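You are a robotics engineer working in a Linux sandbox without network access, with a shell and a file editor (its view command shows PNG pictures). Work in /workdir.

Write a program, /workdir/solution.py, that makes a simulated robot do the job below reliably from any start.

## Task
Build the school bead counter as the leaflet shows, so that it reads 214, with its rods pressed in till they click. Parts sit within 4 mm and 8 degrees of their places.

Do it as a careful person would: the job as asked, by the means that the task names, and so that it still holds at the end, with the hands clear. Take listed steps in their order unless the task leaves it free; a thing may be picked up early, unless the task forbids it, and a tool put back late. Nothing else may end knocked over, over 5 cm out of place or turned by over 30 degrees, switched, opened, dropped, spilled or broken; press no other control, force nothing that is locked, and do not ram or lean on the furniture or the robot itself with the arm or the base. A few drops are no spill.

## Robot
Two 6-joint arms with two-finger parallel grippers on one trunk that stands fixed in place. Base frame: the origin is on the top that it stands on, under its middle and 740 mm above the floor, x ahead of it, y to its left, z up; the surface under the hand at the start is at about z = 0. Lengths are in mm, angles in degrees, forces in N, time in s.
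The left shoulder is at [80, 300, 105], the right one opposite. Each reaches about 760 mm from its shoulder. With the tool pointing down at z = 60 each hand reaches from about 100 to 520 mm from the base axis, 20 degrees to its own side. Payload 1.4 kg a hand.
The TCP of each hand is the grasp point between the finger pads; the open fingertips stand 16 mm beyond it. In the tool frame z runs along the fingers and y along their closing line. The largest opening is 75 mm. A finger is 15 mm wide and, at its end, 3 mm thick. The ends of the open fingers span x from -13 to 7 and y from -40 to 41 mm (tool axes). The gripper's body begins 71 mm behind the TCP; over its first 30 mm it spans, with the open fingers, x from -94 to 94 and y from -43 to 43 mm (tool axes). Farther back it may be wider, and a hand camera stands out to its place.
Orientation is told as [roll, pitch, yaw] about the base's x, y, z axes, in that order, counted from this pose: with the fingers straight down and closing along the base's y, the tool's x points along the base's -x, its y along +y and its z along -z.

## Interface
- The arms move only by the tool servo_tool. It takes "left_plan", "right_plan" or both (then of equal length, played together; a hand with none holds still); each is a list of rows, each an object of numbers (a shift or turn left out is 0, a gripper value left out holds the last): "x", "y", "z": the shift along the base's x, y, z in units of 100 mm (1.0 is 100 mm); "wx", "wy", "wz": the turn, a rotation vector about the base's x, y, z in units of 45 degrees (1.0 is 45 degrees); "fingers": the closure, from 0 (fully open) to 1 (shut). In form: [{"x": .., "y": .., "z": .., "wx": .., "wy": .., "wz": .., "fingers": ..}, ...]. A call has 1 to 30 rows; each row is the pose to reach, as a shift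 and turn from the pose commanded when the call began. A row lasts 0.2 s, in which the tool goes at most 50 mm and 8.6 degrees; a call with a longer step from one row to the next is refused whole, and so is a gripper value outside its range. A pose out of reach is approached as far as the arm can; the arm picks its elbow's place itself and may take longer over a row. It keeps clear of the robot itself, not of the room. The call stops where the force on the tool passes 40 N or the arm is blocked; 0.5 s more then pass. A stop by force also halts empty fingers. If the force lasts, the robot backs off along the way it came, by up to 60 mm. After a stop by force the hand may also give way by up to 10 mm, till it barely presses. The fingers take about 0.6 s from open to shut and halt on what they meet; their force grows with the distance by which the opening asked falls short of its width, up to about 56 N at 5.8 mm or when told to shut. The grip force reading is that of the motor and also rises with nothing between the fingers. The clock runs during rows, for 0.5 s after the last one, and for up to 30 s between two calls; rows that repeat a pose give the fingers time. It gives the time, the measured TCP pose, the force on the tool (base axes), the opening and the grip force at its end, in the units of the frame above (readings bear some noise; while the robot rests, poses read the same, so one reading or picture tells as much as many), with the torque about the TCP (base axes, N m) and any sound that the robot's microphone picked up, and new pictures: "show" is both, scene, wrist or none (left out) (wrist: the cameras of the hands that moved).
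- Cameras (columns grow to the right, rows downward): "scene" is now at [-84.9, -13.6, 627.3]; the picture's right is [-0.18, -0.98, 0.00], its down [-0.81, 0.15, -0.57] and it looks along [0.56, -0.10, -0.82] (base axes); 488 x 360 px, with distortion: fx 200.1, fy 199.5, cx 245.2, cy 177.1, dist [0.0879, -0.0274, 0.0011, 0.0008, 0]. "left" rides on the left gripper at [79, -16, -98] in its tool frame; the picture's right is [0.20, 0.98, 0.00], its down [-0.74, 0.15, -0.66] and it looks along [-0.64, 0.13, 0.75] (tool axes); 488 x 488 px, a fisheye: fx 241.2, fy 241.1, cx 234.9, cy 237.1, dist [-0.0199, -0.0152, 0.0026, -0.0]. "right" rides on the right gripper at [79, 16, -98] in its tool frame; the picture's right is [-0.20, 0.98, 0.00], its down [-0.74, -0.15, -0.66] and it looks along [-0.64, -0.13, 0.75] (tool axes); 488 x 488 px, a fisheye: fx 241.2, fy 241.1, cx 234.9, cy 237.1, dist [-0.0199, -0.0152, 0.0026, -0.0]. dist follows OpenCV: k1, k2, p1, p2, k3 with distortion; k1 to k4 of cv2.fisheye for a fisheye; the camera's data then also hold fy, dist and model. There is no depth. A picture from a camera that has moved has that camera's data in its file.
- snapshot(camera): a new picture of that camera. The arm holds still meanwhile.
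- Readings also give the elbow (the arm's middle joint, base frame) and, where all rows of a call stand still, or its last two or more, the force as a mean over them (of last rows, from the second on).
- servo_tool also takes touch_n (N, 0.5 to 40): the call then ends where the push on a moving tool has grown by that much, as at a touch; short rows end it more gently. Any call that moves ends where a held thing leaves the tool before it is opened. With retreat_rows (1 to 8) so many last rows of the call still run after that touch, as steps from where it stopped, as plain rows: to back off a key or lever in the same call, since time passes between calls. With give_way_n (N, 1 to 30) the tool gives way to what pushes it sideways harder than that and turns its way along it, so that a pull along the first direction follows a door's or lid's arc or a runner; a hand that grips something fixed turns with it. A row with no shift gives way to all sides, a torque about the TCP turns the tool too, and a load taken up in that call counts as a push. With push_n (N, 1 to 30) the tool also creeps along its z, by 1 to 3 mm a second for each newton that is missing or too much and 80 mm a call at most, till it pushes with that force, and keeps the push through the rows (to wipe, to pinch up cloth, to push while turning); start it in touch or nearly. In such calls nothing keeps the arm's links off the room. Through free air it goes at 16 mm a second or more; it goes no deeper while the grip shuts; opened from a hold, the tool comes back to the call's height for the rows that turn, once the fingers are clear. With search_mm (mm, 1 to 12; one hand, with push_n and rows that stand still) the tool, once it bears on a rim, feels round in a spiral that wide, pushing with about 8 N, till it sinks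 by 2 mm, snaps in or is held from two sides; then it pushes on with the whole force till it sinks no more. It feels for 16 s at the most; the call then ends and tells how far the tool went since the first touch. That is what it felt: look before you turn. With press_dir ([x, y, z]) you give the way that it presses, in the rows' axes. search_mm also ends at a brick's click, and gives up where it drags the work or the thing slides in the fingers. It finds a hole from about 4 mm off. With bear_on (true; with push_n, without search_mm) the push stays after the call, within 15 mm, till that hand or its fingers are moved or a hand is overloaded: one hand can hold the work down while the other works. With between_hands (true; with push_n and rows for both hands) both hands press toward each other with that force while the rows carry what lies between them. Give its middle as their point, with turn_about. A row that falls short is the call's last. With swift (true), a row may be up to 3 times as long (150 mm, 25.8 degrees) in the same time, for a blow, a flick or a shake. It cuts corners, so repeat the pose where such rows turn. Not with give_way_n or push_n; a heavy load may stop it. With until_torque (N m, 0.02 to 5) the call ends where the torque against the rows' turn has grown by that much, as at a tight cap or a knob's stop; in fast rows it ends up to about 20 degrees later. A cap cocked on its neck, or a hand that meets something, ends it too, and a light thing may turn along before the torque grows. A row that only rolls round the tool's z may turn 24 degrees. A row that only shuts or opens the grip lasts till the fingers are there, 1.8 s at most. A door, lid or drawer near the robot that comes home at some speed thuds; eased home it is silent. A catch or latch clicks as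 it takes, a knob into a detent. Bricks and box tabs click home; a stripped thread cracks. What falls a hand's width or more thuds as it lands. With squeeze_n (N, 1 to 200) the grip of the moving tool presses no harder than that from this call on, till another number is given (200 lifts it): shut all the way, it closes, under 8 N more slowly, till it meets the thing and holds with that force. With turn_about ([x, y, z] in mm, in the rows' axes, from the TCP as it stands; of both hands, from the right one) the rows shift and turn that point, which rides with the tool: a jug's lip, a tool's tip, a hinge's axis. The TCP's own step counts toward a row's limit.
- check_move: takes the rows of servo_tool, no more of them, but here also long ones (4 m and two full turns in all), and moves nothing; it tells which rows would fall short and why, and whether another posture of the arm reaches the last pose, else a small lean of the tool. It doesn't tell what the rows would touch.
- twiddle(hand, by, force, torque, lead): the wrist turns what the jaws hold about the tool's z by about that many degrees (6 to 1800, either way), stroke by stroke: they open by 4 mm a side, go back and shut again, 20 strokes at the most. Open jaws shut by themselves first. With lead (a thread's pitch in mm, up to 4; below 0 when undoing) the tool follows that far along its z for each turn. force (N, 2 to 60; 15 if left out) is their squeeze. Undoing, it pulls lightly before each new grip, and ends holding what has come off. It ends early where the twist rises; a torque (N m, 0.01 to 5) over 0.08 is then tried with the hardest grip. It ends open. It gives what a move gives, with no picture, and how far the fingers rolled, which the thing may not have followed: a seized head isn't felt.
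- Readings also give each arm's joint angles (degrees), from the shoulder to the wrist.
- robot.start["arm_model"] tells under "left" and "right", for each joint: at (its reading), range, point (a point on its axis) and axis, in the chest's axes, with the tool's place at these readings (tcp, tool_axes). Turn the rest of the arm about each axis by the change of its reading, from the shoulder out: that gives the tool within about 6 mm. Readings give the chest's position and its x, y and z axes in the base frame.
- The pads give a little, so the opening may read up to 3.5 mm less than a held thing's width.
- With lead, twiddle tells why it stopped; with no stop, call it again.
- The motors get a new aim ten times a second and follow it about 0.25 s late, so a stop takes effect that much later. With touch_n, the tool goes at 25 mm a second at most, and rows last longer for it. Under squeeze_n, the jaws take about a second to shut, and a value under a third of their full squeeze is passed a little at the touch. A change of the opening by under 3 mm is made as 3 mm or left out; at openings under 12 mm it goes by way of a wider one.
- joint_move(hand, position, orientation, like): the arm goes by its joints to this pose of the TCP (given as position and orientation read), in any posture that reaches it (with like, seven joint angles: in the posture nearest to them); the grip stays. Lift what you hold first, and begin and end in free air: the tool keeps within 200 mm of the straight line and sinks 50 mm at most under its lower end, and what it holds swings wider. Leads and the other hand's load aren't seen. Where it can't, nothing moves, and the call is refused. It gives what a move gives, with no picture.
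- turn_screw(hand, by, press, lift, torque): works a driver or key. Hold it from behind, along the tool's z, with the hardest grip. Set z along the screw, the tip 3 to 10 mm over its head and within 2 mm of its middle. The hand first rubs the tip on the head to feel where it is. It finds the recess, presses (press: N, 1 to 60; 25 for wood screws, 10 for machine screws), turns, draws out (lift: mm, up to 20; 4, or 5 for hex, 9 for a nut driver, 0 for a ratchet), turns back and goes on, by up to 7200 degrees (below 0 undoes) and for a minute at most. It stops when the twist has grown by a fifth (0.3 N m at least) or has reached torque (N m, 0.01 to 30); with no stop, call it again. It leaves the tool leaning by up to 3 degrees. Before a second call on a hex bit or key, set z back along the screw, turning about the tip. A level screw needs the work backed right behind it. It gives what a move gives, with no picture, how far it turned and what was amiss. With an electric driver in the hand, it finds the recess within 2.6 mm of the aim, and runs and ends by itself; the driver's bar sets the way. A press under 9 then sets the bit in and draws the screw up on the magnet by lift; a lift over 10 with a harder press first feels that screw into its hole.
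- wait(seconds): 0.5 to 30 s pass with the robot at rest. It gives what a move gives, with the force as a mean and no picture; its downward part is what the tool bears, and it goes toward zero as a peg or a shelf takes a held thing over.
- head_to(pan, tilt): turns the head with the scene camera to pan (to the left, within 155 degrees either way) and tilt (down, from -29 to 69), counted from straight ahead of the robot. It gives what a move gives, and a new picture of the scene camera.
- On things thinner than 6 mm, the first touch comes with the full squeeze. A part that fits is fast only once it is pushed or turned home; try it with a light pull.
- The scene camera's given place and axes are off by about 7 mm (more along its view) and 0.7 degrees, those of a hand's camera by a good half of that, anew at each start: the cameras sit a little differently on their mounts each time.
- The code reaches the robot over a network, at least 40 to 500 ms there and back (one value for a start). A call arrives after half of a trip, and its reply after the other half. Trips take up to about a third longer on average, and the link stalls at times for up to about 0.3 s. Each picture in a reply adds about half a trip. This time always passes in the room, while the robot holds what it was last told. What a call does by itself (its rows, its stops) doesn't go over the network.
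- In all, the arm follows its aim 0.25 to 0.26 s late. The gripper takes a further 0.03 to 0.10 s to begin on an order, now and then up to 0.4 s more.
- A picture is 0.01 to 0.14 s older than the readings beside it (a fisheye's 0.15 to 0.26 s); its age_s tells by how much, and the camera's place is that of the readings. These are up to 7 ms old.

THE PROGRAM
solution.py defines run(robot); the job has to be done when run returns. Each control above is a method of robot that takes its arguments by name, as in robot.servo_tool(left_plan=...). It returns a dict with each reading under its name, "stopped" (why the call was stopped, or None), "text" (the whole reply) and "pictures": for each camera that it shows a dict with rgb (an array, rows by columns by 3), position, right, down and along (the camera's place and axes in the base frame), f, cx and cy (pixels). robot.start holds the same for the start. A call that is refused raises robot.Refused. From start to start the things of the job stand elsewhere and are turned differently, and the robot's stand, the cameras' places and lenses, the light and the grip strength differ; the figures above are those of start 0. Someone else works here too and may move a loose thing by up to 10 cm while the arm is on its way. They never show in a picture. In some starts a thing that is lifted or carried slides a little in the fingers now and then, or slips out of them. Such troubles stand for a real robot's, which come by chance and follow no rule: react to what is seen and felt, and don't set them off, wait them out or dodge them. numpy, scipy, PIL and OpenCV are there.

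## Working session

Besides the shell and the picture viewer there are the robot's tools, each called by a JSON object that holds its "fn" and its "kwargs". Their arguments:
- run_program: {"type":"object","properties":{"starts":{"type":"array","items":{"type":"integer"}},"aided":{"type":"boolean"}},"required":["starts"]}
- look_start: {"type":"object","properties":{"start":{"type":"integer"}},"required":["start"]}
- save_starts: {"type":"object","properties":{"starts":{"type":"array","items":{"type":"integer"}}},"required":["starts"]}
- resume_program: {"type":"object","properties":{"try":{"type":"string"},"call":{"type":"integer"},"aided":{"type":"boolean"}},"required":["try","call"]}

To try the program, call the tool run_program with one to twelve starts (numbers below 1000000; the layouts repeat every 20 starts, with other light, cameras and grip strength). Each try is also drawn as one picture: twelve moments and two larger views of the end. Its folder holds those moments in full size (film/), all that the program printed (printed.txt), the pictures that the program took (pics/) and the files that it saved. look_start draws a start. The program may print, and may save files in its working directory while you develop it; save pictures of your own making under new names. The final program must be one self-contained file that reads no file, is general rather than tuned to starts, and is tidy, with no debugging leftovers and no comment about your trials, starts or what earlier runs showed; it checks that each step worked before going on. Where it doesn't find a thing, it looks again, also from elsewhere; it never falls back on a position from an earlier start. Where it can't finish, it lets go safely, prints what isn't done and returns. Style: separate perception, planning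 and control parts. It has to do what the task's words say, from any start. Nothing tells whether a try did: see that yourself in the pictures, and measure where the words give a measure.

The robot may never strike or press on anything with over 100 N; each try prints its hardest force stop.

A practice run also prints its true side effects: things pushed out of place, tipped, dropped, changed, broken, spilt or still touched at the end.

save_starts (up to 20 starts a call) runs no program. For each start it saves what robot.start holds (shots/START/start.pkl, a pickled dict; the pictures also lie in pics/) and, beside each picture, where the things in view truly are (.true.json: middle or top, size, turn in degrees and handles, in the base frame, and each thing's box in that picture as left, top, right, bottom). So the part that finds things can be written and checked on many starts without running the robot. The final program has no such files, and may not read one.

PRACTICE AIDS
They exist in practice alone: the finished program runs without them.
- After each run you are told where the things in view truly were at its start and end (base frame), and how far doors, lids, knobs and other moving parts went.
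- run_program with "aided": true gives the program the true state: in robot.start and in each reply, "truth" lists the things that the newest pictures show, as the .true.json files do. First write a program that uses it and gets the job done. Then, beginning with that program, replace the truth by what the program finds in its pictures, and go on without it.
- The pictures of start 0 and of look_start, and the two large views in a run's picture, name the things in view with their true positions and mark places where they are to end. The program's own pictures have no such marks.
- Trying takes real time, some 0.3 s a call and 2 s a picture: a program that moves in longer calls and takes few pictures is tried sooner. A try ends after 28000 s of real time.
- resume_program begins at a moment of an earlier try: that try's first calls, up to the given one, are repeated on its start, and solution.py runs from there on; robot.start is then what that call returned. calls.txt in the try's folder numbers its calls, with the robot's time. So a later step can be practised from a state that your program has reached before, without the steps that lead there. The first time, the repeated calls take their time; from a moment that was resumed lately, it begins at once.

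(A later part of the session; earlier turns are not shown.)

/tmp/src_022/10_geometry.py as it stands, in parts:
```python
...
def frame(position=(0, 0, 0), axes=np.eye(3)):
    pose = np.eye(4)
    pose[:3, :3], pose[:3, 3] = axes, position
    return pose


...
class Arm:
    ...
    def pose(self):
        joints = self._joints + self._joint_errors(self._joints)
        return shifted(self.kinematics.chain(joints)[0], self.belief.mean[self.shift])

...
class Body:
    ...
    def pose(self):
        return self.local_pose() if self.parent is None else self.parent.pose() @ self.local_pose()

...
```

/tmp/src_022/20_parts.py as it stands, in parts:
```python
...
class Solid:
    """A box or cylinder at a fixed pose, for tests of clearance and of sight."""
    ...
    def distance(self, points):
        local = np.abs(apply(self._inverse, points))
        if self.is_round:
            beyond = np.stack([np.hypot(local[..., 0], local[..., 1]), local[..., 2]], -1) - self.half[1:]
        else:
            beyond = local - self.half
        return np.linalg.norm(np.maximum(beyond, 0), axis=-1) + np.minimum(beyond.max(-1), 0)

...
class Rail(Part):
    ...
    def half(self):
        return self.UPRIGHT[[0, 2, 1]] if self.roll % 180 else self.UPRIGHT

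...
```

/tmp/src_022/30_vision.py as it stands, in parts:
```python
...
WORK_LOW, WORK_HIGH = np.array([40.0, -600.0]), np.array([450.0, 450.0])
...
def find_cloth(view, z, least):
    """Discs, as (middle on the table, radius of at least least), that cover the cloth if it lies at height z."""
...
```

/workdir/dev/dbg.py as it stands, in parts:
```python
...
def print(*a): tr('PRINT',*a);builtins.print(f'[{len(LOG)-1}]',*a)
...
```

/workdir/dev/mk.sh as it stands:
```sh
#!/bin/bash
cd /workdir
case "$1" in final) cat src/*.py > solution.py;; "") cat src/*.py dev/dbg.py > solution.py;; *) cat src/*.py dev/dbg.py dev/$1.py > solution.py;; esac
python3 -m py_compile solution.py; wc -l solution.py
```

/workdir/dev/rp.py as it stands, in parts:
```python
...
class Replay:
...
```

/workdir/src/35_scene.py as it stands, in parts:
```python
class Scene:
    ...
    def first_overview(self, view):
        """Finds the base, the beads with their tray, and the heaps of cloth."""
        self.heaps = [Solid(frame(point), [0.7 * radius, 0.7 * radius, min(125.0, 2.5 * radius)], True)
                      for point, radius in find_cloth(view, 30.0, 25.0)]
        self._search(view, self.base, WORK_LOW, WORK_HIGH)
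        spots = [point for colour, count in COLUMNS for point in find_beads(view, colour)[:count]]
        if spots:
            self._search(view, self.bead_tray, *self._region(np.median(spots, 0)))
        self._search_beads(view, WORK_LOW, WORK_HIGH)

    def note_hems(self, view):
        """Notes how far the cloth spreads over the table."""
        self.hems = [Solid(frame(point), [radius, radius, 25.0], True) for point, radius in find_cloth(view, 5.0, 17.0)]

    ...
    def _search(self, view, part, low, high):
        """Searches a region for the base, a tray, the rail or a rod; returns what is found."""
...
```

```bash
cd /workdir; cat src/40_planning.py
```

```text
# ======================================================================================
# Planning
# ======================================================================================

CRUISE = 205.0
LEAST_MARGIN = 2.5


def spheres_along(start, end, radius, spacing):
    """Rows of x, y, z and radius."""
    count = int(np.ceil(np.linalg.norm(np.subtract(end, start)) / spacing)) + 1
    return np.c_[np.linspace(start, end, count), np.full(count, float(radius))]


def moved_spheres(pose, spheres):
    return np.c_[apply(pose, spheres[:, :3]), spheres[:, 3]]


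@functools.lru_cache(maxsize=None)
def gripper_spheres(side, opening):
    """Spheres that cover the fingers, their rack, the motors and the camera, in the tool's frame."""
    spheres = []
    for z, radius in ((14.3, 1.7), (9, 2.2), (3, 2.8), (-4, 3.4), (-13, 4.5), (-25, 7), (-40, 10), (-55, 12.5)):
        back = -7 - 0.92 * (16 - z)
        for y in (opening / 2 + radius, -opening / 2 - radius):
            spheres.append(spheres_along([5 - radius, y, z], [back + radius, y, z], radius, 2 * radius + 2))
    spheres += [spheres_along([-81, y, -69], [-8, y, -69], 13, 20) for y in (-30, -10, 10, 30)]
    spheres.append(spheres_along([-44, 0, -115], [-44, 0, -170], 40, 30))
    spheres.append(spheres_along([10, 0, -120], [70, 0, -120], 15, 15))
    spheres.append([[-95, 0, -172, 44], [86, 18 if side == "right" else -18, -112, 30]])
    return np.vstack(spheres)


def link_spheres(arm, pose):
    """Spheres that cover the upper arm, the forearm and the wrist."""
    points = arm.kinematics.chain(arm.kinematics.joints(pose))[1]
    return np.vstack([spheres_along(points[i], points[i + 1], radius, 35)[1:]
                      for i, radius in ((1, 36), (2, 45), (3, 45))])


def part_spheres(part):
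    """Spheres that about cover a part, in its own frame."""
    return spheres_along(-part.spine, part.spine, part.half[1], 2 * part.half[1])


def clearance(spheres, solids, enough=30.0):
    """The least gap between spheres and solids, but no more than enough."""
    centres, radii = spheres[:, :3], spheres[:, 3]
    low, high = (centres - radii[:, None]).min(0), (centres + radii[:, None]).max(0)
    for solid in solids:
        middle = solid.pose[:3, 3]
        if np.linalg.norm(np.clip(middle, low, high) - middle) < np.linalg.norm(solid.half) + enough:
            enough = min(enough, (solid.distance(centres) - radii).min())
    return enough


def hold_at(lean, point, tool_point):
    """The pose in the tool's frame of a level part that has its point at tool_point."""
    axes = attitude(0, lean).T
    return frame(tool_point - axes @ point, axes)


def low_hold(lean, point, floor_gap):
    """The hold with the fingertips over this point of a part's underside, floor_gap above it."""
    x = np.clip(lean / 10 - 1, -4, 2)
    sink = max((corner - x) * np.sin(np.radians(lean)) for corner in (-7, 5))
    return hold_at(lean, point + (floor_gap + sink) * EZ, np.array([x, 0.0, 16.0]))


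def ways_to_hold(part, at):
    """The holds that suit a part at this pose, each with its merit."""
    if isinstance(part, Rod):
        from_above = [(hold_at(lean, (75 - depth) * EZ, -2 * EX), -0.5 * abs(lean - 12) - 0.2 * (depth - 30))
                      for lean in (9, 13, 17, 21, 25) for depth in (30, 42)]
        from_aside = [(hold_at(lean, (75 - depth) * EZ + sink * EX, [-7, 0, 16]),
                       sink - 0.15 * lean - 0.05 * abs(depth - 30))
                      for lean in (50, 57, 64, 72, 80) for depth in (20, 45, 70) for sink in (3.7, 7.0)]
        return from_above + from_aside if at[2, 2] < 0.98 else from_above
    if isinstance(part, Bead):
        return [(low_hold(lean, -part.half[2] * EZ, 2.5), -0.2 * abs(lean - 22))
                for lean in (-40, -25, -10, 5, 15, 20, 25, 30, 35, 40)]
    return [(low_hold(lean, np.array([x, 0.0, -part.half[2]]), 5.0), -0.08 * abs(lean - 18) - 0.07 * abs(x))
            for lean in (-35, -28, -20, -12, 0, 12, 20, 28, 35) for x in (0, -25, 25, -50, 50)]


def symmetries(part):
    """The turns that leave a part as it is."""
    return [flat_frame(np.zeros(3), spin) for spin in range(0, 360, 15 if part.is_round else 180)]


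class Seat:
    """Where a part is to go: at a pose in a body's frame it just touches, and from there it sinks by depth."""
    retreat = 0.0

    def __init__(self, body, local, depth=0.0, hole=None):
        self.body, self.local, self.depth, self.hole = body, local, depth, hole

    def pose(self, gap=0.0):
        return self.body.pose() @ self.local @ frame(gap * EZ)

    def gap(self, part):
        return apply(inverse(self.pose()), part.position())[2]

    def turns(self, part):
        """The ways in which a part may be turned at the seat, each with its cost."""
        return [(spin, 0.0) for spin in symmetries(part)]

    def rods(self):
        """The rods that a part touches on its way in."""
        return [self.body] if isinstance(self.body, Rod) else []


class RailSeat(Seat):
    """The rail's seat on the tops of the three rods, wherever these lean."""

    def __init__(self, base):
        super().__init__(base, None, Rail.SOCKET_DEPTH, 1)

    def pose(self, gap=0.0):
        tops = np.array([apply(rod.pose(), Rod.half[2] * EZ) for rod in self.rods()])
        return flat_frame(tops.mean(0) + (Rail.UPRIGHT[2] + gap) * EZ, bearing(tops[2] - tops[0]))

    def turns(self, rail):
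        underside = -rail.half[2] * EZ
        return [(frame(underside, rotation(EX * tilt)) @ frame(-underside) @ spin, abs(tilt))
                for spin in symmetries(rail) for tilt in (0, -3, 3, -6, 6) if not rail.roll]

    def rods(self):
        return self.body.rods


class TippingSeat(Seat):
    """Where an overturned rail is let go just over the table, so far tipped that it rolls toward its sockets."""
    retreat = 30.0

    def turns(self, rail):
        angle = bearing(rail.half[:0:-1]) + 15
        tips = [rotation(EX * sign * angle) for sign in (1, -1) if sign * rail.roll != 90]
        return [(spin @ frame((np.abs(tip[2]) @ rail.half - rail.half[2] + 9) * EZ, tip), 0.0)
                for spin in symmetries(rail) for tip in tips]


class Grip:
    """A way to pick a part up; it follows the part as more is learnt about its place."""
    depth = 0.0

    def __init__(self, arm, part, tool, opening, score):
        self.arm, self.part, self.tool, self.opening, self.score = arm, part, tool, opening, score

    def pose(self, gap=0.0):
        return shifted(self.part.pose() @ self.tool, gap * EZ)


class Drag(Grip):
    """A way to draw a bead along the table: the shut fingertips start just over its hole and go PRESS deeper."""
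    TIP = np.array(list(itertools.product((-7.0, 5.0), (-3.2, 3.2), (16.0,))))
    PRESS = 7.0

    def __init__(self, arm, bead, axes, way):
        heights = self.TIP @ axes[2]
        corner = self.TIP[heights < heights.min() + 1.5].mean(0)
        pose = frame(bead.position() + (bead.half[2] + 2.0) * EZ - axes @ corner, axes)
        super().__init__(arm, bead, inverse(bead.pose()) @ pose, 0, 0.0)
        self.way = way


class Stance:
    """A way to bring a held part to a seat; it follows both the seat and the part's place in the fingers."""

    def __init__(self, arm, seat, turn, score):
        self.arm, self.part, self.seat, self.depth, self.turn, self.score = arm, arm.load, seat, seat.depth, turn, score

    def pose(self, gap=0.0):
        return self.seat.pose(gap) @ self.turn @ inverse(self.part.local_pose())

    def end(self):
        """The middle of the part's underside, in the tool's frame."""
        return apply(inverse(self.arm.pose()), self.part.underside())


class Planner:
    """Offers grips, stances, lookouts and routes; it shuns poses like those that failed or have been looked from."""
    POLE = Solid(frame([5.0, 0.0, 0.0]), [50.0, 50.0, 700.0], True)
    TABLE = Solid(frame(-50 * EZ), [900.0, 900.0, 50.0])
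    EYE = np.array([79.0, 0.0, -98.0])
    LEAST_GAP = -1.0

    def __init__(self, scene, arms):
        self.scene, self.arms = scene, arms
        self.feet = {arm: [Solid(frame(arm.foot + z * EZ), [radius, radius, 50.0], True)
                           for z, radius in ((0, 40), (100, 55))] for arm in arms}
        self.fixtures = sum(self.feet.values(), [self.POLE])
        self.generator = np.random.default_rng(1)
        self.failed_at, self.looked_from = [], []

    @staticmethod
    def _dislike(arm, pose, history):
        gaps = [gap_between(pose, other) for owner, other in history if owner is arm]
        return sum(8 * max(0.0, 1 - distance / 80 - angle / 40) for distance, angle in gaps)

    def _room(self, arm, pose, opening, solids):
        """How far the gripper keeps from the robot, and the links from the robot and the solids."""
        gripper = moved_spheres(pose, gripper_spheres(arm.side, opening))
        foreign = [solid for solid in self.fixtures if solid not in self.feet[arm]]
        return min(clearance(gripper, self.fixtures), clearance(link_spheres(arm, pose), foreign + solids))

    # ---- Grips and stances

    def _rate(self, arm, part, pose, rise, opening, solids):
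        """How good a pose is for gripping or releasing a part at the foot of a way up; -inf where it won't do."""
        margin = arm.margin(pose)
        if margin >= LEAST_MARGIN:
            margin = min(margin, arm.margin(shifted(pose, rise * EZ)))
        if margin < LEAST_MARGIN:
            return -np.inf
        spheres = moved_spheres(pose, gripper_spheres(arm.side, opening))
        if np.min(spheres[:, 2] - spheres[:, 3]) < self.scene.floor(pose[:3, 3]):
            return -np.inf
        closing = [moved_spheres(pose, gripper_spheres(arm.side, width))
                   for width in np.arange(2 * part.half[1], opening, 6)]
        swept = np.vstack([spheres + [0, 0, height, 0] for height in (0, 4, 10, 20, 35, 55, 80, 110)] + closing)
        gap = clearance(swept[swept[:, 2] < CRUISE], solids, 10.0)
        room = self._room(arm, pose, opening, solids) if gap >= self.LEAST_GAP else 0.0
        dislike = self._dislike(arm, pose, self.failed_at)
        if room < 8 or dislike > 20:
            return -np.inf
        twist = np.abs(arm.kinematics.joints(pose)[4:]).sum()
        return min(margin, 9) + gap + 3 * min(gap - 3, 0) + room / 4 - twist / 18 - dislike

    def _turns(self, arm, part, hold, seat):
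        """Yields the score and the turn of each way to bring a part, so held, to a seat."""
        solids, deepest = self.scene.obstacles(part), seat.pose(-seat.depth)
        for turn, cost in seat.turns(part):
            score = self._rate(arm, part, deepest @ turn @ inverse(hold), seat.depth + 7, part.OPENINGS[-1], solids)
            if score > -np.inf:
                yield score - cost, turn

    def stances(self, arm, seat):
        """The ways to bring what an arm holds to the seat."""
        turns = self._turns(arm, arm.load, arm.load.local_pose(), seat)
        return [Stance(arm, seat, turn, score) for score, turn in turns]

    def grips(self, part, seats, at=None):
        """Yields the grips on a part (as it lies, or at another pose) that can bring it to one of the seats."""
        at, solids = part.pose() if at is None else at, self.scene.obstacles(part)
        rise = 38.0 if isinstance(part, Rod) else 20.0
        for arm, (hold, merit) in itertools.product(self.arms, ways_to_hold(part, at)):
            onward = [score for seat in seats for score, _ in self._turns(arm, part, hold, seat)]
            for turn in symmetries(part) if onward else []:
                tool = turn @ inverse(hold)
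                score, opening = max((self._rate(arm, part, at @ tool, rise, opening, solids) + 0.6 * opening, opening)
                                     for opening in part.OPENINGS)
                if score > -np.inf:
                    yield Grip(arm, part, tool, opening, score + merit + max(onward) + 3.0 * (arm is self.arms[0]))

    def _ways_out(self, bead):
        """The few best straight ways along which a bead can slide to a roomier place."""
        def room(way):
            spheres = moved_spheres(shifted(bead.pose(), way), part_spheres(bead))
            gaps = clearance(spheres, self.fixtures, 100.0) / 3 + clearance(spheres, solids, 20.0)
            return gaps - np.linalg.norm(way) / 15

        def is_free(way):
            gaps = [clearance(spheres_along(start, start + share * way, bead.half[0], 5.0), solids, 3.0)
                    for share in (0, 1)]
            return gaps[1] > gaps[0] - 1 and 112 < start[0] + way[0] < 340

        start, solids = bead.position(), self.scene.obstacles(bead) + self.scene.hems
        ways = [length * direction(heading) for length in (25, 50, 75, 100) for heading in range(0, 360, 15)]
        return sorted((way for way in ways if room(way) > room(0 * way) + 3 and is_free(way)), key=room)[:-7:-1]

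    def drags(self, part):
        """Yields ways to drag a bead out of a place that is too tight for a grip."""
        solids = self.scene.obstacles(part) + self.scene.hems + [self.TABLE]
        attitudes = [attitude(heading, lean) @ rotation(EZ * roll)
                     for heading in range(0, 360, 20) for lean in (20, 32, 44) for roll in range(0, 360, 30)]
        for rank, way in enumerate(self._ways_out(part) if isinstance(part, Bead) else []):
            for arm, axes in itertools.product(self.arms, attitudes):
                drag = Drag(arm, part, axes, way)
                scores = (self._rate(arm, part, shifted(drag.pose(-4.0), share * way), 20.0, 0, solids)
                          for share in (0, 0.5, 1))
                scores = list(itertools.takewhile(np.isfinite, scores))
                if len(scores) == 3:
                    drag.score = min(scores) - rank
                    yield drag

    def free_depth(self, stance, most):
        """How far, up to most, a stance can be followed down with the fingers open."""
        spheres = gripper_spheres(stance.arm.side, stance.part.OPENINGS[-1])
        depth, solids = stance.depth, self.scene.obstacles()
        while depth + 5 <= most:
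            pose = stance.pose(-depth - 5)
            if clearance(np.vstack([moved_spheres(pose, spheres), link_spheres(stance.arm, pose)]), solids) < 6:
                break
            depth += 5
        return depth

    # ---- Places to put a part down

    def resting_places(self, part):
        """Seats where a part can wait: the holder's free holes for a rod, else roomy spots on a tray or the table."""
        scene = self.scene
        if isinstance(part, Rod):
            return [Seat(scene.holder, frame(scene.holder.mouth(hole) + Rod.half[2] * EZ), Holder.HOLE_DEPTH, hole)
                    for hole in scene.holder.holes_for(part)]
        solids, places = scene.obstacles(part) + scene.hems + self.fixtures, []
        headings = [0] if part.is_round else range(0, 180, 30)
        for x, y, heading in itertools.product(range(120, 341, 20), range(-400, 301, 20), headings):
            pose = flat_frame([x, y, scene.floor([x, y, 0]) + part.half[2]], heading)
            room = clearance(moved_spheres(pose, part_spheres(part)), solids)
            if room > 10:
                places.append((np.hypot(x - 250, y / 2) - 4 * room, pose))
        seats = []
        for _, pose in sorted(places, key=lambda place: place[0]):
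            if all(np.dot(gap_between(pose, seat.local), [1, 1]) > 55 for seat in seats):
                seats.append(Seat(scene.table, pose))
        return seats

    def relay_places(self, part, seat):
        """A few resting places where a part can be gripped anew so that it reaches the seat, or be tipped over."""
        if part.roll:
            return [TippingSeat(place.body, place.local) for place in self.resting_places(part)[:24]]
        handy = (place for place in self.resting_places(part)[:15]
                 if any(self.grips(part, [seat], place.pose(-place.depth))))
        return list(itertools.islice(handy, 4))

    # ---- Places to look from and to rest

    def lookouts(self, arm, target, facing=None):
        """Yields the score and the pose of views of a target, or of its side that faces a given way."""
        azimuth, solids = bearing(target - arm.foot), self.scene.obstacles()
        for turn, lean, back in itertools.product(range(-60, 61, 15), (20, 27, 34), (-40, 0, 50, 100, 160, 220)):
            position = target - back * direction(azimuth + turn)
            pose = frame([*position[:2], CRUISE + 10], attitude(azimuth + turn, lean))
            if arm.margin(pose) > 5 and self._room(arm, pose, WIDEST, solids) > 25:
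                sight = apply(pose, self.EYE) - target
                score = -abs(back - 50) / 30 if facing is None else 7000 * (sight @ facing) / (sight @ sight)
                dislike = self._dislike(arm, pose, self.failed_at + self.looked_from)
                yield score - abs(turn) / 25 - lean / 10 - dislike, pose

    @staticmethod
    def home(arm):
        azimuth = 40 * np.sign(arm.foot[1])
        return frame(arm.foot + 280 * direction(azimuth) + 230 * EZ, attitude(azimuth, 25))

    @staticmethod
    def search_points(near):
        """Points that cover the table, the nearest first."""
        points = [np.array([x, y, 0.0]) for x in (170, 330) for y in range(-520, 400, 170)]
        return sorted(points, key=lambda point: np.linalg.norm(point - near))

    # ---- Routes

    def column(self, arm, pose):
        """Poses from this one up to cruising height, leaning and moving outward as far as wrist and foot need."""
        def merit(option):
            return min(arm.margin(option), LEAST_MARGIN) + min(self._room(arm, option, WIDEST, []), room) / 3

        out, room = direction(bearing(pose[:3, 3] - arm.foot)), min(self._room(arm, pose, WIDEST, []), 15.0)
        poses, count = [pose], int(np.ceil((CRUISE - pose[2, 3]) / 18))
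        for _ in range(count):
            position, axes = poses[-1][:3, 3] + (CRUISE - pose[2, 3]) / count * EZ, poses[-1][:3, :3]
            options = [frame(position + reach * out, rotation(np.cross(out, EZ) * lean) @ axes)
                       for reach in ((0, 10, 20) if len(poses) > 1 else (0,)) for lean in range(8)]
            best = next((option for option in options if merit(option) > LEAST_MARGIN + room / 3 - 0.3), None)
            best = max(options, key=merit) if best is None else best
            if arm.margin(best) < min(1.0, arm.margin(pose)):
                break
            poses.append(best)
        return poses

    @staticmethod
    def leg(arm, start, goal, steps=None):
        """Poses from start to goal along a line that is straight in the joints."""
        a, b = arm.kinematics.joints(start), arm.kinematics.joints(goal)
        steps = steps or int(np.ceil(np.abs(b - a).max() / 4)) + 1
        return [arm.kinematics.chain(joints)[0] for joints in np.linspace(a, b, steps + 1)]

    def trial_route(self, arm, pose, leeway):
        """Readings along a rough way to a pose, with its last stretch also moved by leeway to each side."""
        column = self.column(arm, pose)
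        way = self.leg(arm, self.column(arm, arm.pose())[-1], column[-1], 6) + column[-3:4:-2]
        stretch = [arm.reading_for(step) for step in column[4:2:-1] + [shifted(pose, 18 * EZ), pose]]
        readings = [arm.reading_for(step) for step in way]
        for side, order in ((EX, 1), (EY, -1), (-EX, 1), (-EY, -1)):
            readings += [shifted(step, leeway * side) for step in stretch[::order]]
        readings += [shifted(pose, leeway * side) for side in (EX, EY, -EX, -EY)]
        return [reading for reading in readings if arm.kinematics.margin(arm.kinematics.joints(reading)) > 0.5]

    def ways_up(self, arm):
        """Yields the column over a hand, and then columns that begin with a step away from the arm's foot."""
        pose = arm.pose()
        yield self.column(arm, pose)
        for length, turn in itertools.product((15, 30), (0, 45, -45, 90, -90)):
            yield self.column(arm, shifted(pose, length * direction(bearing(pose[:3, 3] - arm.foot) + turn)))

    def _spheres(self, arm, pose):
        """Spheres round the gripper and its load, with the tool at this pose."""
        spheres = moved_spheres(pose, gripper_spheres(arm.side, round(arm.opening)))
        if arm.load:
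            spheres = np.vstack([spheres, moved_spheres(pose @ arm.load.local_pose(), part_spheres(arm.load))])
        return spheres

    def _vias(self, arm, start, goal):
        """Poses high over the table by way of which a route may go."""
        azimuths = sorted(bearing(pose[:3, 3] - arm.foot) for pose in (start, goal))
        farthest, vias = max(start[0, 3], goal[0, 3], 330.0) + 25, []
        for _ in range(150):
            azimuth, radius, z, lean = self.generator.uniform([azimuths[0] - 20, 150, CRUISE, 18],
                                                              [azimuths[1] + 20, 440, CRUISE + 45, 34])
            pose = frame(arm.foot + radius * direction(azimuth) + z * EZ, attitude(azimuth, lean))
            if pose[0, 3] < farthest and arm.margin(pose) > 5:
                vias.append(pose)
        return vias[:30]

    def cruise(self, arm, start, goal):
        """Legs of poses that lead from one high pose to another, or None."""
        other = next(other for other in self.arms if other is not arm)
        others = np.vstack([self._spheres(other, other.pose()), link_spheres(other, other.pose())])
        solids = self.scene.obstacles() + [self.POLE] + self.feet[other]
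        nodes = [start, goal] + self._vias(arm, start, goal)
        joints = [arm.kinematics.joints(pose) for pose in nodes]
        lowest = min(CRUISE, start[2, 3], goal[2, 3]) - 32

        def room(poses):
            hand = np.vstack([self._spheres(arm, pose) for pose in poses])
            spheres = np.vstack([hand] + [link_spheres(arm, pose) for pose in poses])
            large = spheres[spheres[:, 3] > 12]
            apart = np.linalg.norm(large[:, None, :3] - others[:, :3], axis=2) - large[:, 3:] - others[:, 3]
            return min(clearance(spheres, solids), clearance(hand, self.feet[arm]), apart.min() - 15,
                       min(pose[2, 3] for pose in poses) - lowest)

        def length(path):
            return sum(np.linalg.norm(joints[b] - joints[a]) + 15 for a, b in zip(path, path[1:]))

        leg_room = functools.lru_cache(maxsize=None)(lambda a, b: room(self.leg(arm, nodes[a], nodes[b])))
        paths = [(0, *vias, 1) for count in range(3) for vias in itertools.permutations(range(2, len(nodes)), count)]
        paths.sort(key=length)
        most = min(room([start]), room([goal]))
        for wanted in (min(22.0, most - 3), min(12.0, most - 8), min(4.0, most - 12)):
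            for path in paths:
                if all(leg_room(a, b) > wanted for a, b in zip(path, path[1:])):
                    return [self.leg(arm, nodes[a], nodes[b])[1:] for a, b in zip(path, path[1:])]
        return None
```

```bash
cd /workdir; python3 - <<'E'
import sys; sys.path.insert(0,'dev'); from ed import *
sub(S,'''        self.heaps = [Solid(frame(point), [0.7 * radius, 0.7 * radius, min(125.0, 2.5 * radius)], True)
                      for point, radius in find_cloth(view, 30.0, 25.0)]
        self._search(view, self.base, WORK_LOW, WORK_HIGH)
''','''        self.heaps = self._heaps_in(view)
        self._search(view, self.base, WORK_LOW, WORK_HIGH)
''')
sub(S,'''    def note_hems(self, view):
        """Notes how far the cloth spreads over the table."""
''','''    @staticmethod
    def _heaps_in(view):
        return [Solid(frame(point), [0.7 * radius, 0.7 * radius, min(125.0, 2.5 * radius)], True)
                for point, radius in find_cloth(view, 30.0, 25.0)]

    def note_hems(self, view):
        """Notes how far the cloth spreads over the table, and the heaps that an arm hid before."""
        self.heaps = self.heaps + self._heaps_in(view)
''')
E
dev/mk.sh; ls runs | sed 's/_start.*//' | uniq -c; sed -n 1,80p dev/rp.py; grep -n '"cloth"' src/*.py
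```

```text
2741 solution.py
      1 002
      1 003
      1 004
      1 005
      1 006
      1 007
      3 008
     12 009
      1 010
      1 011
     12 012
     12 013
      4 014
     12 015
      8 016
     12 017
     12 018
      8 019
      3 020
      4 021
     12 022
      2 023
      1 024
     12 025
# replays the scene-level events of a run with the present perception code
from L import *
TN={'base':'bead counter base','rod':'wooden counter rod','rail':'blue top rail','bead tray':'white bead tray','rod tray':'white rod tray'}
def short(p): return p.colour[0].upper() if isinstance(p,Bead) else {'base':'B','rod':'r','rail':'RL','bead tray':'bt','rod tray':'rt','rod holder':'H','part':'t'}.get(p.name,'f')
FITS=[];_fp=fit_parts
def fit_parts(view,parts,*a):
    S=_fp(view,parts,*a)
    if S: FITS.append('/'.join(f'{short(p)}{"*" if isinstance(p.parent,Arm) else ""}{"" if S[p]>=p.least_support else "!"}{min(99,100*S[p]):.0f}' for p in parts if p in S))
    return S
import L as _L;_L.fit_parts=fit_parts
class Replay:
    def __init__(s,run):
        s.R=R=glob.glob('/workdir/runs/'+run)[0];s.L=L=pickle.load(open(R+'/log.pkl','rb'));s.E=pickle.load(open(R+'/events.pkl','rb'))
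        s.PNG=dict(zip([i for i,l in enumerate(L) if i and l[2].get('pictures')],[f for f in sorted(glob.glob(R+'/pics/*.png'),key=lambda f:int(os.path.basename(f).split('_')[0])) if '/000_' not in f]))
        class F: start=L[0][2]
        s.w=Worker(F);s.sc=s.w.scene;s.H={h.side:h for h in s.w.hands};s.view=None;s.vi=None
    def picture(s,i,c):
        p=s.L[i][2]['pictures'][c];return p if i==0 else dict(p,rgb=cv2.imread(s.PNG[i])[...,::-1])
    def dec(s,x):
        k=x[0]
        if k=='view':
            if s.vi!=x[1:3]:
                h=s.H.get(x[1]);s.vi=x[1:3]
                if h: h.arm.opening=x[3]
                s.view=View(s.picture(x[2],x[1]),h.camera,h.fingers) if h else View(s.picture(x[2],'scene'),s.w.head)
            return s.view
        if k=='arm': return s.H[x[1]].arm
        if k=='part': return s.sc.parts[x[1]]
        if k=='seat': return RailSeat(s.sc.base) if x[1]=='RailSeat' else Seat(s.sc.table if x[2]<0 else s.sc.parts[x[2]],*x[3:])
        if k=='tuple': return tuple(s.dec(y) for y in x[1])
        return x[1]
    def true_of(s,p):
        T=s.L[s.vi[1]][2].get('truth') or [];T=T.get('things',T) if isinstance(T,dict) else T
        c=[np.array(t['centre'],float) for t in T if t['name']==TN.get(p.name,p.name)]
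        return min(c,key=lambda c:np.linalg.norm(c-p.position())) if c else None
    def err(s,p):
        t=s.true_of(p);return None if t is None else p.position()-t
    def __iter__(s):
        for name,i,a,k in s.E:
            if name=='moved': s.H[a].arm.moved_to(k);continue
            args=[s.dec(x) for x in a];FITS.clear();s.before=(name,i,args)
            if getattr(s,'stop',None)==i and name=='observe': return
            if name=='set_down' and (k.get('lost') or args[2:]==[True]): name,args,k='dropped',args[:1],{}
            if name=='dropped': s.last=args[0]
            if name=='observe' and getattr(s,'want',0) and getattr(s,'last',0) and s.last.fell and len(args)==1: args=args+[(s.last,)];k={}
            r=getattr(s.sc,name)(*args,**k)
            yield name,i,args,r
    def line(s,i,args):
        out=f'[{i}] '+' '.join(FITS)
        for p in list(args[1] if len(args)>1 else [])+[p for p in s.sc.parts if isinstance(p.parent,Arm)]:
            out+=f' | {short(p)} e{s.err(p)}'+(f' {s.sc.belief.mean[p.block]}' if p.parent is not None else '')
        return out
np.set_printoptions(precision=1)
if __name__=='__main__':
    rp=Replay(sys.argv[1]);a,b=map(int,sys.argv[2:4]);ims=[]
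    for name,i,args,r in rp:
        if i>b: break
        if i>=a and name=='observe':
            print(rp.line(i,args))
            if str(i) in sys.argv[4:]: cv2.imwrite(f'/tmp/r{i}.jpg',overlay(rp.view,[p for p in rp.sc.parts if p.known],rp.sc.screens,2))
        elif i>=a: print(f'[{i}]',name)
src/30_vision.py:62:            "cloth": ramp(np.hypot(a + 0.19, b + 0.3), 0.25, 0.35) * ramp(a, -0.15, -0.25) * lit,
src/30_vision.py:469:    cloth = cv2.morphologyEx((plan.of("cloth") > 0.5).astype(np.uint8), cv2.MORPH_OPEN, disc)
```

```bash
cd /workdir; cat > /tmp/t4.py <<'E'
import sys;sys.path.insert(0,'/workdir/dev')
from rp import *
for run in sys.argv[1:]:
    try: rp=Replay(run)
    except Exception as e: print(run,'ERR',e);continue
    old=None
    for name,i,args,r in rp:
        if name=='first_overview': old=list(rp.sc.heaps)
        if name=='note_hems': break
    new=[h for h in rp.sc.heaps if h not in old]
    T=rp.L[0][2]['truth'];T=T.get('things',T) if isinstance(T,dict) else T
    out=[]
    for t in T:
        if 'bead' in t['name'] and 'tray' not in t['name'] or 'rod' in t['name'] or 'rail' in t['name']:
            c=np.array(t['centre'],float)[None]
            d=[min([h.distance(c)[0] for h in H]+[999]) for H in (old,new)]
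            if d[1]<90: out.append(f"{t['name'][:10]} {d[0]:.0f}->{d[1]:.0f}")
    print(run,len(old),len(new),'|'.join(out), [(np.round(h.pose[:2,3]).tolist(),round(h.half[0]),round(h.half[2])) for h in new if h.pose[1,3]<150])
E
python3 /tmp/t4.py $(ls runs | grep -E '^(025|018|017|019)_') 2>&1 | cut -c1-300
```

```text
017_start40 6 6 yellow bea 51->51|green bead 52->52 []
017_start41 13 7 red bead 66->66|green bead 86->84 [([255.0, -665.0], 23, 80)]
017_start42 3 7  []
017_start44 14 7 yellow bea 60->58 [([275.0, -665.0], 27, 98), ([305.0, -700.0], 23, 80)]
017_start45 15 8 green bead 56->54 [([280.0, -680.0], 33, 118), ([310.0, -715.0], 26, 92)]
017_start47 16 10 green bead 57->54|green bead 50->50 [([300.0, -710.0], 37, 125), ([330.0, -745.0], 32, 115), ([370.0, -795.0], 28, 101), ([260.0, -700.0], 22, 77), ([305.0, -670.0], 19, 68)]
017_start48 13 7  [([280.0, -680.0], 27, 98), ([310.0, -715.0], 24, 86)]
017_start50 18 17 yellow bea 47->48|green bead 49->49 [([290.0, -735.0], 55, 125), ([300.0, -695.0], 48, 125), ([305.0, -775.0], 43, 125), ([285.0, -655.0], 38, 125), ([250.0, -735.0], 37, 125), ([330.0, -740.0], 30, 107), ([340.0, -700.0], 23, 84), ([260.0, -695.0], 23, 82), ([265.0, -775.0], 21, 7
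017_start51 12 7 yellow bea 61->61|green bead 71->71 [([280.0, -660.0], 29, 103), ([315.0, -690.0], 26, 92)]
017_start52 15 7 green bead 50->49 [([260.0, -685.0], 27, 98), ([280.0, -720.0], 23, 80)]
017_start54 16 10  [([290.0, -670.0], 38, 125), ([320.0, -700.0], 34, 120), ([350.0, -730.0], 27, 98), ([290.0, -630.0], 23, 80), ([250.0, -660.0], 22, 77)]
017_start55 13 8 red bead 85->88|green bead 38->43 [([265.0, -690.0], 27, 98), ([290.0, -725.0], 24, 86)]
018_start51 12 7 yellow bea 61->59|green bead 71->69 [([285.0, -665.0], 29, 103), ([315.0, -695.0], 23, 80)]
018_start53 8 7 red bead 86->72|green bead 62->53 [([370.0, -655.0], 23, 84)]
018_start56 8 8 green bead 105->71 [([235.0, -630.0], 31, 109), ([265.0, -665.0], 27, 98)]
018_start57 13 7 green bead 42->45 [([280.0, -675.0], 31, 109), ([310.0, -705.0], 29, 103)]
018_start58 14 11  [([300.0, -670.0], 38, 125), ([330.0, -705.0], 32, 115), ([365.0, -730.0], 26, 92), ([260.0, -660.0], 22, 77), ([300.0, -630.0], 19, 68)]
018_start59 13 13 green bead 80->66 [([285.0, -640.0], 48, 125), ([320.0, -670.0], 43, 125), ([245.0, -635.0], 31, 111), ([280.0, -600.0], 31, 111), ([340.0, -705.0], 27, 96), ([280.0, -680.0], 23, 82), ([325.0, -630.0], 23, 80)]
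018_start60 6 6 yellow bea 52->52|green bead 52->54 []
018_start61 14 8 red bead 46->56|green bead 76->83 [([280.0, -680.0], 31, 109), ([310.0, -710.0], 29, 103), ([340.0, -740.0], 19, 68)]
018_start62 3 6  []
018_start63 1 10 green bead 816->60 [([310.0, -505.0], 40, 125), ([330.0, -545.0], 30, 107), ([275.0, -485.0], 28, 101)]
018_start66 14 14 yellow bea 87->86 [([255.0, -675.0], 46, 125), ([285.0, -705.0], 37, 125), ([255.0, -635.0], 32, 115), ([215.0, -665.0], 28, 101), ([245.0, -595.0], 22, 77), ([300.0, -745.0], 22, 77), ([295.0, -665.0], 19, 68), ([225.0, -705.0], 18, 63)]
018_start67 14 9 green bead 69->60|green bead 64->54 [([275.0, -685.0], 37, 125), ([305.0, -715.0], 32, 115), ([335.0, -745.0], 24, 86), ([235.0, -675.0], 18, 65)]
019_start68 15 8  [([285.0, -680.0], 35, 125), ([315.0, -710.0], 34, 120), ([345.0, -740.0], 24, 86)]
019_start69 11 9 green bead 43->56 [([245.0, -635.0], 34, 120), ([275.0, -665.0], 31, 109), ([305.0, -695.0], 19, 68)]
019_start70 18 16 yellow bea 52->53|green bead 56->56 [([285.0, -735.0], 55, 125), ([285.0, -695.0], 43, 125), ([300.0, -775.0], 43, 125), ([245.0, -735.0], 37, 125), ([275.0, -650.0], 36, 125), ([320.0, -715.0], 32, 113), ([260.0, -775.0], 21, 75), ([335.0, -755.0], 20, 72), ([210.0, -715.0], 19, 6
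019_start71 13 7 yellow bea 61->56|green bead 65->60 [([265.0, -670.0], 28, 101), ([290.0, -705.0], 24, 86)]
019_start72 15 10 green bead 74->64 [([275.0, -660.0], 37, 125), ([305.0, -690.0], 29, 103), ([335.0, -720.0], 23, 80), ([235.0, -650.0], 18, 65)]
019_start73 6 5 red bead 70->71|green bead 36->42 []
019_start74 15 12  [([295.0, -690.0], 42, 125), ([325.0, -720.0], 35, 125), ([295.0, -650.0], 26, 92), ([255.0, -685.0], 24, 86), ([350.0, -755.0], 24, 86), ([335.0, -680.0], 19, 68)]
019_start75 13 7 red bead 92->88|green bead 40->39 [([275.0, -680.0], 29, 103), ([305.0, -710.0], 29, 103)]
025_start111 13 8 yellow bea 61->55|green bead 71->63 [([260.0, -680.0], 27, 98), ([290.0, -715.0], 23, 84)]
025_start112 14 8 green bead 66->63 [([285.0, -655.0], 34, 121), ([315.0, -685.0], 32, 115), ([345.0, -715.0], 23, 84)]
025_start113 6 6 red bead 70->72|green bead 52->54 [([355.0, -630.0], 23, 84)]
025_start114 18 13  [([315.0, -690.0], 43, 125), ([350.0, -720.0], 37, 125), ([310.0, -650.0], 29, 103), ([275.0, -680.0], 27, 98), ([375.0, -755.0], 25, 89), ([310.0, -730.0], 18, 63), ([355.0, -680.0], 18, 63)]
025_start115 13 7 red bead 74->81|green bead 41->46 [([260.0, -670.0], 29, 103), ([290.0, -700.0], 27, 98)]
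025_start116 9 8 green bead 114->77 [([235.0, -630.0], 32, 115), ([265.0, -660.0], 27, 98)]
025_start117 16 9 green bead 45->47 [([290.0, -685.0], 37, 125), ([320.0, -720.0], 31, 111), ([355.0, -750.0], 26, 92), ([250.0, -675.0], 18, 65)]
025_start118 15 8  [([300.0, -690.0], 33, 116), ([330.0, -725.0], 27, 98)]
025_start119 9 11 green bead 99->77 [([255.0, -605.0], 42, 125), ([290.0, -630.0], 37, 125), ([255.0, -565.0], 26, 92), ([215.0, -600.0], 24, 86), ([310.0, -665.0], 23, 82)]
025_start120 5 5 yellow bea 65->60|green bead 67->62 []
025_start123 2 10 green bead 814->48 [([290.0, -520.0], 42, 125), ([305.0, -560.0], 32, 115), ([255.0, -500.0], 30, 107), ([320.0, -600.0], 24, 86), ([325.0, -500.0], 18, 65)]
025_start126 5 6 yellow bea 77->84 []
```

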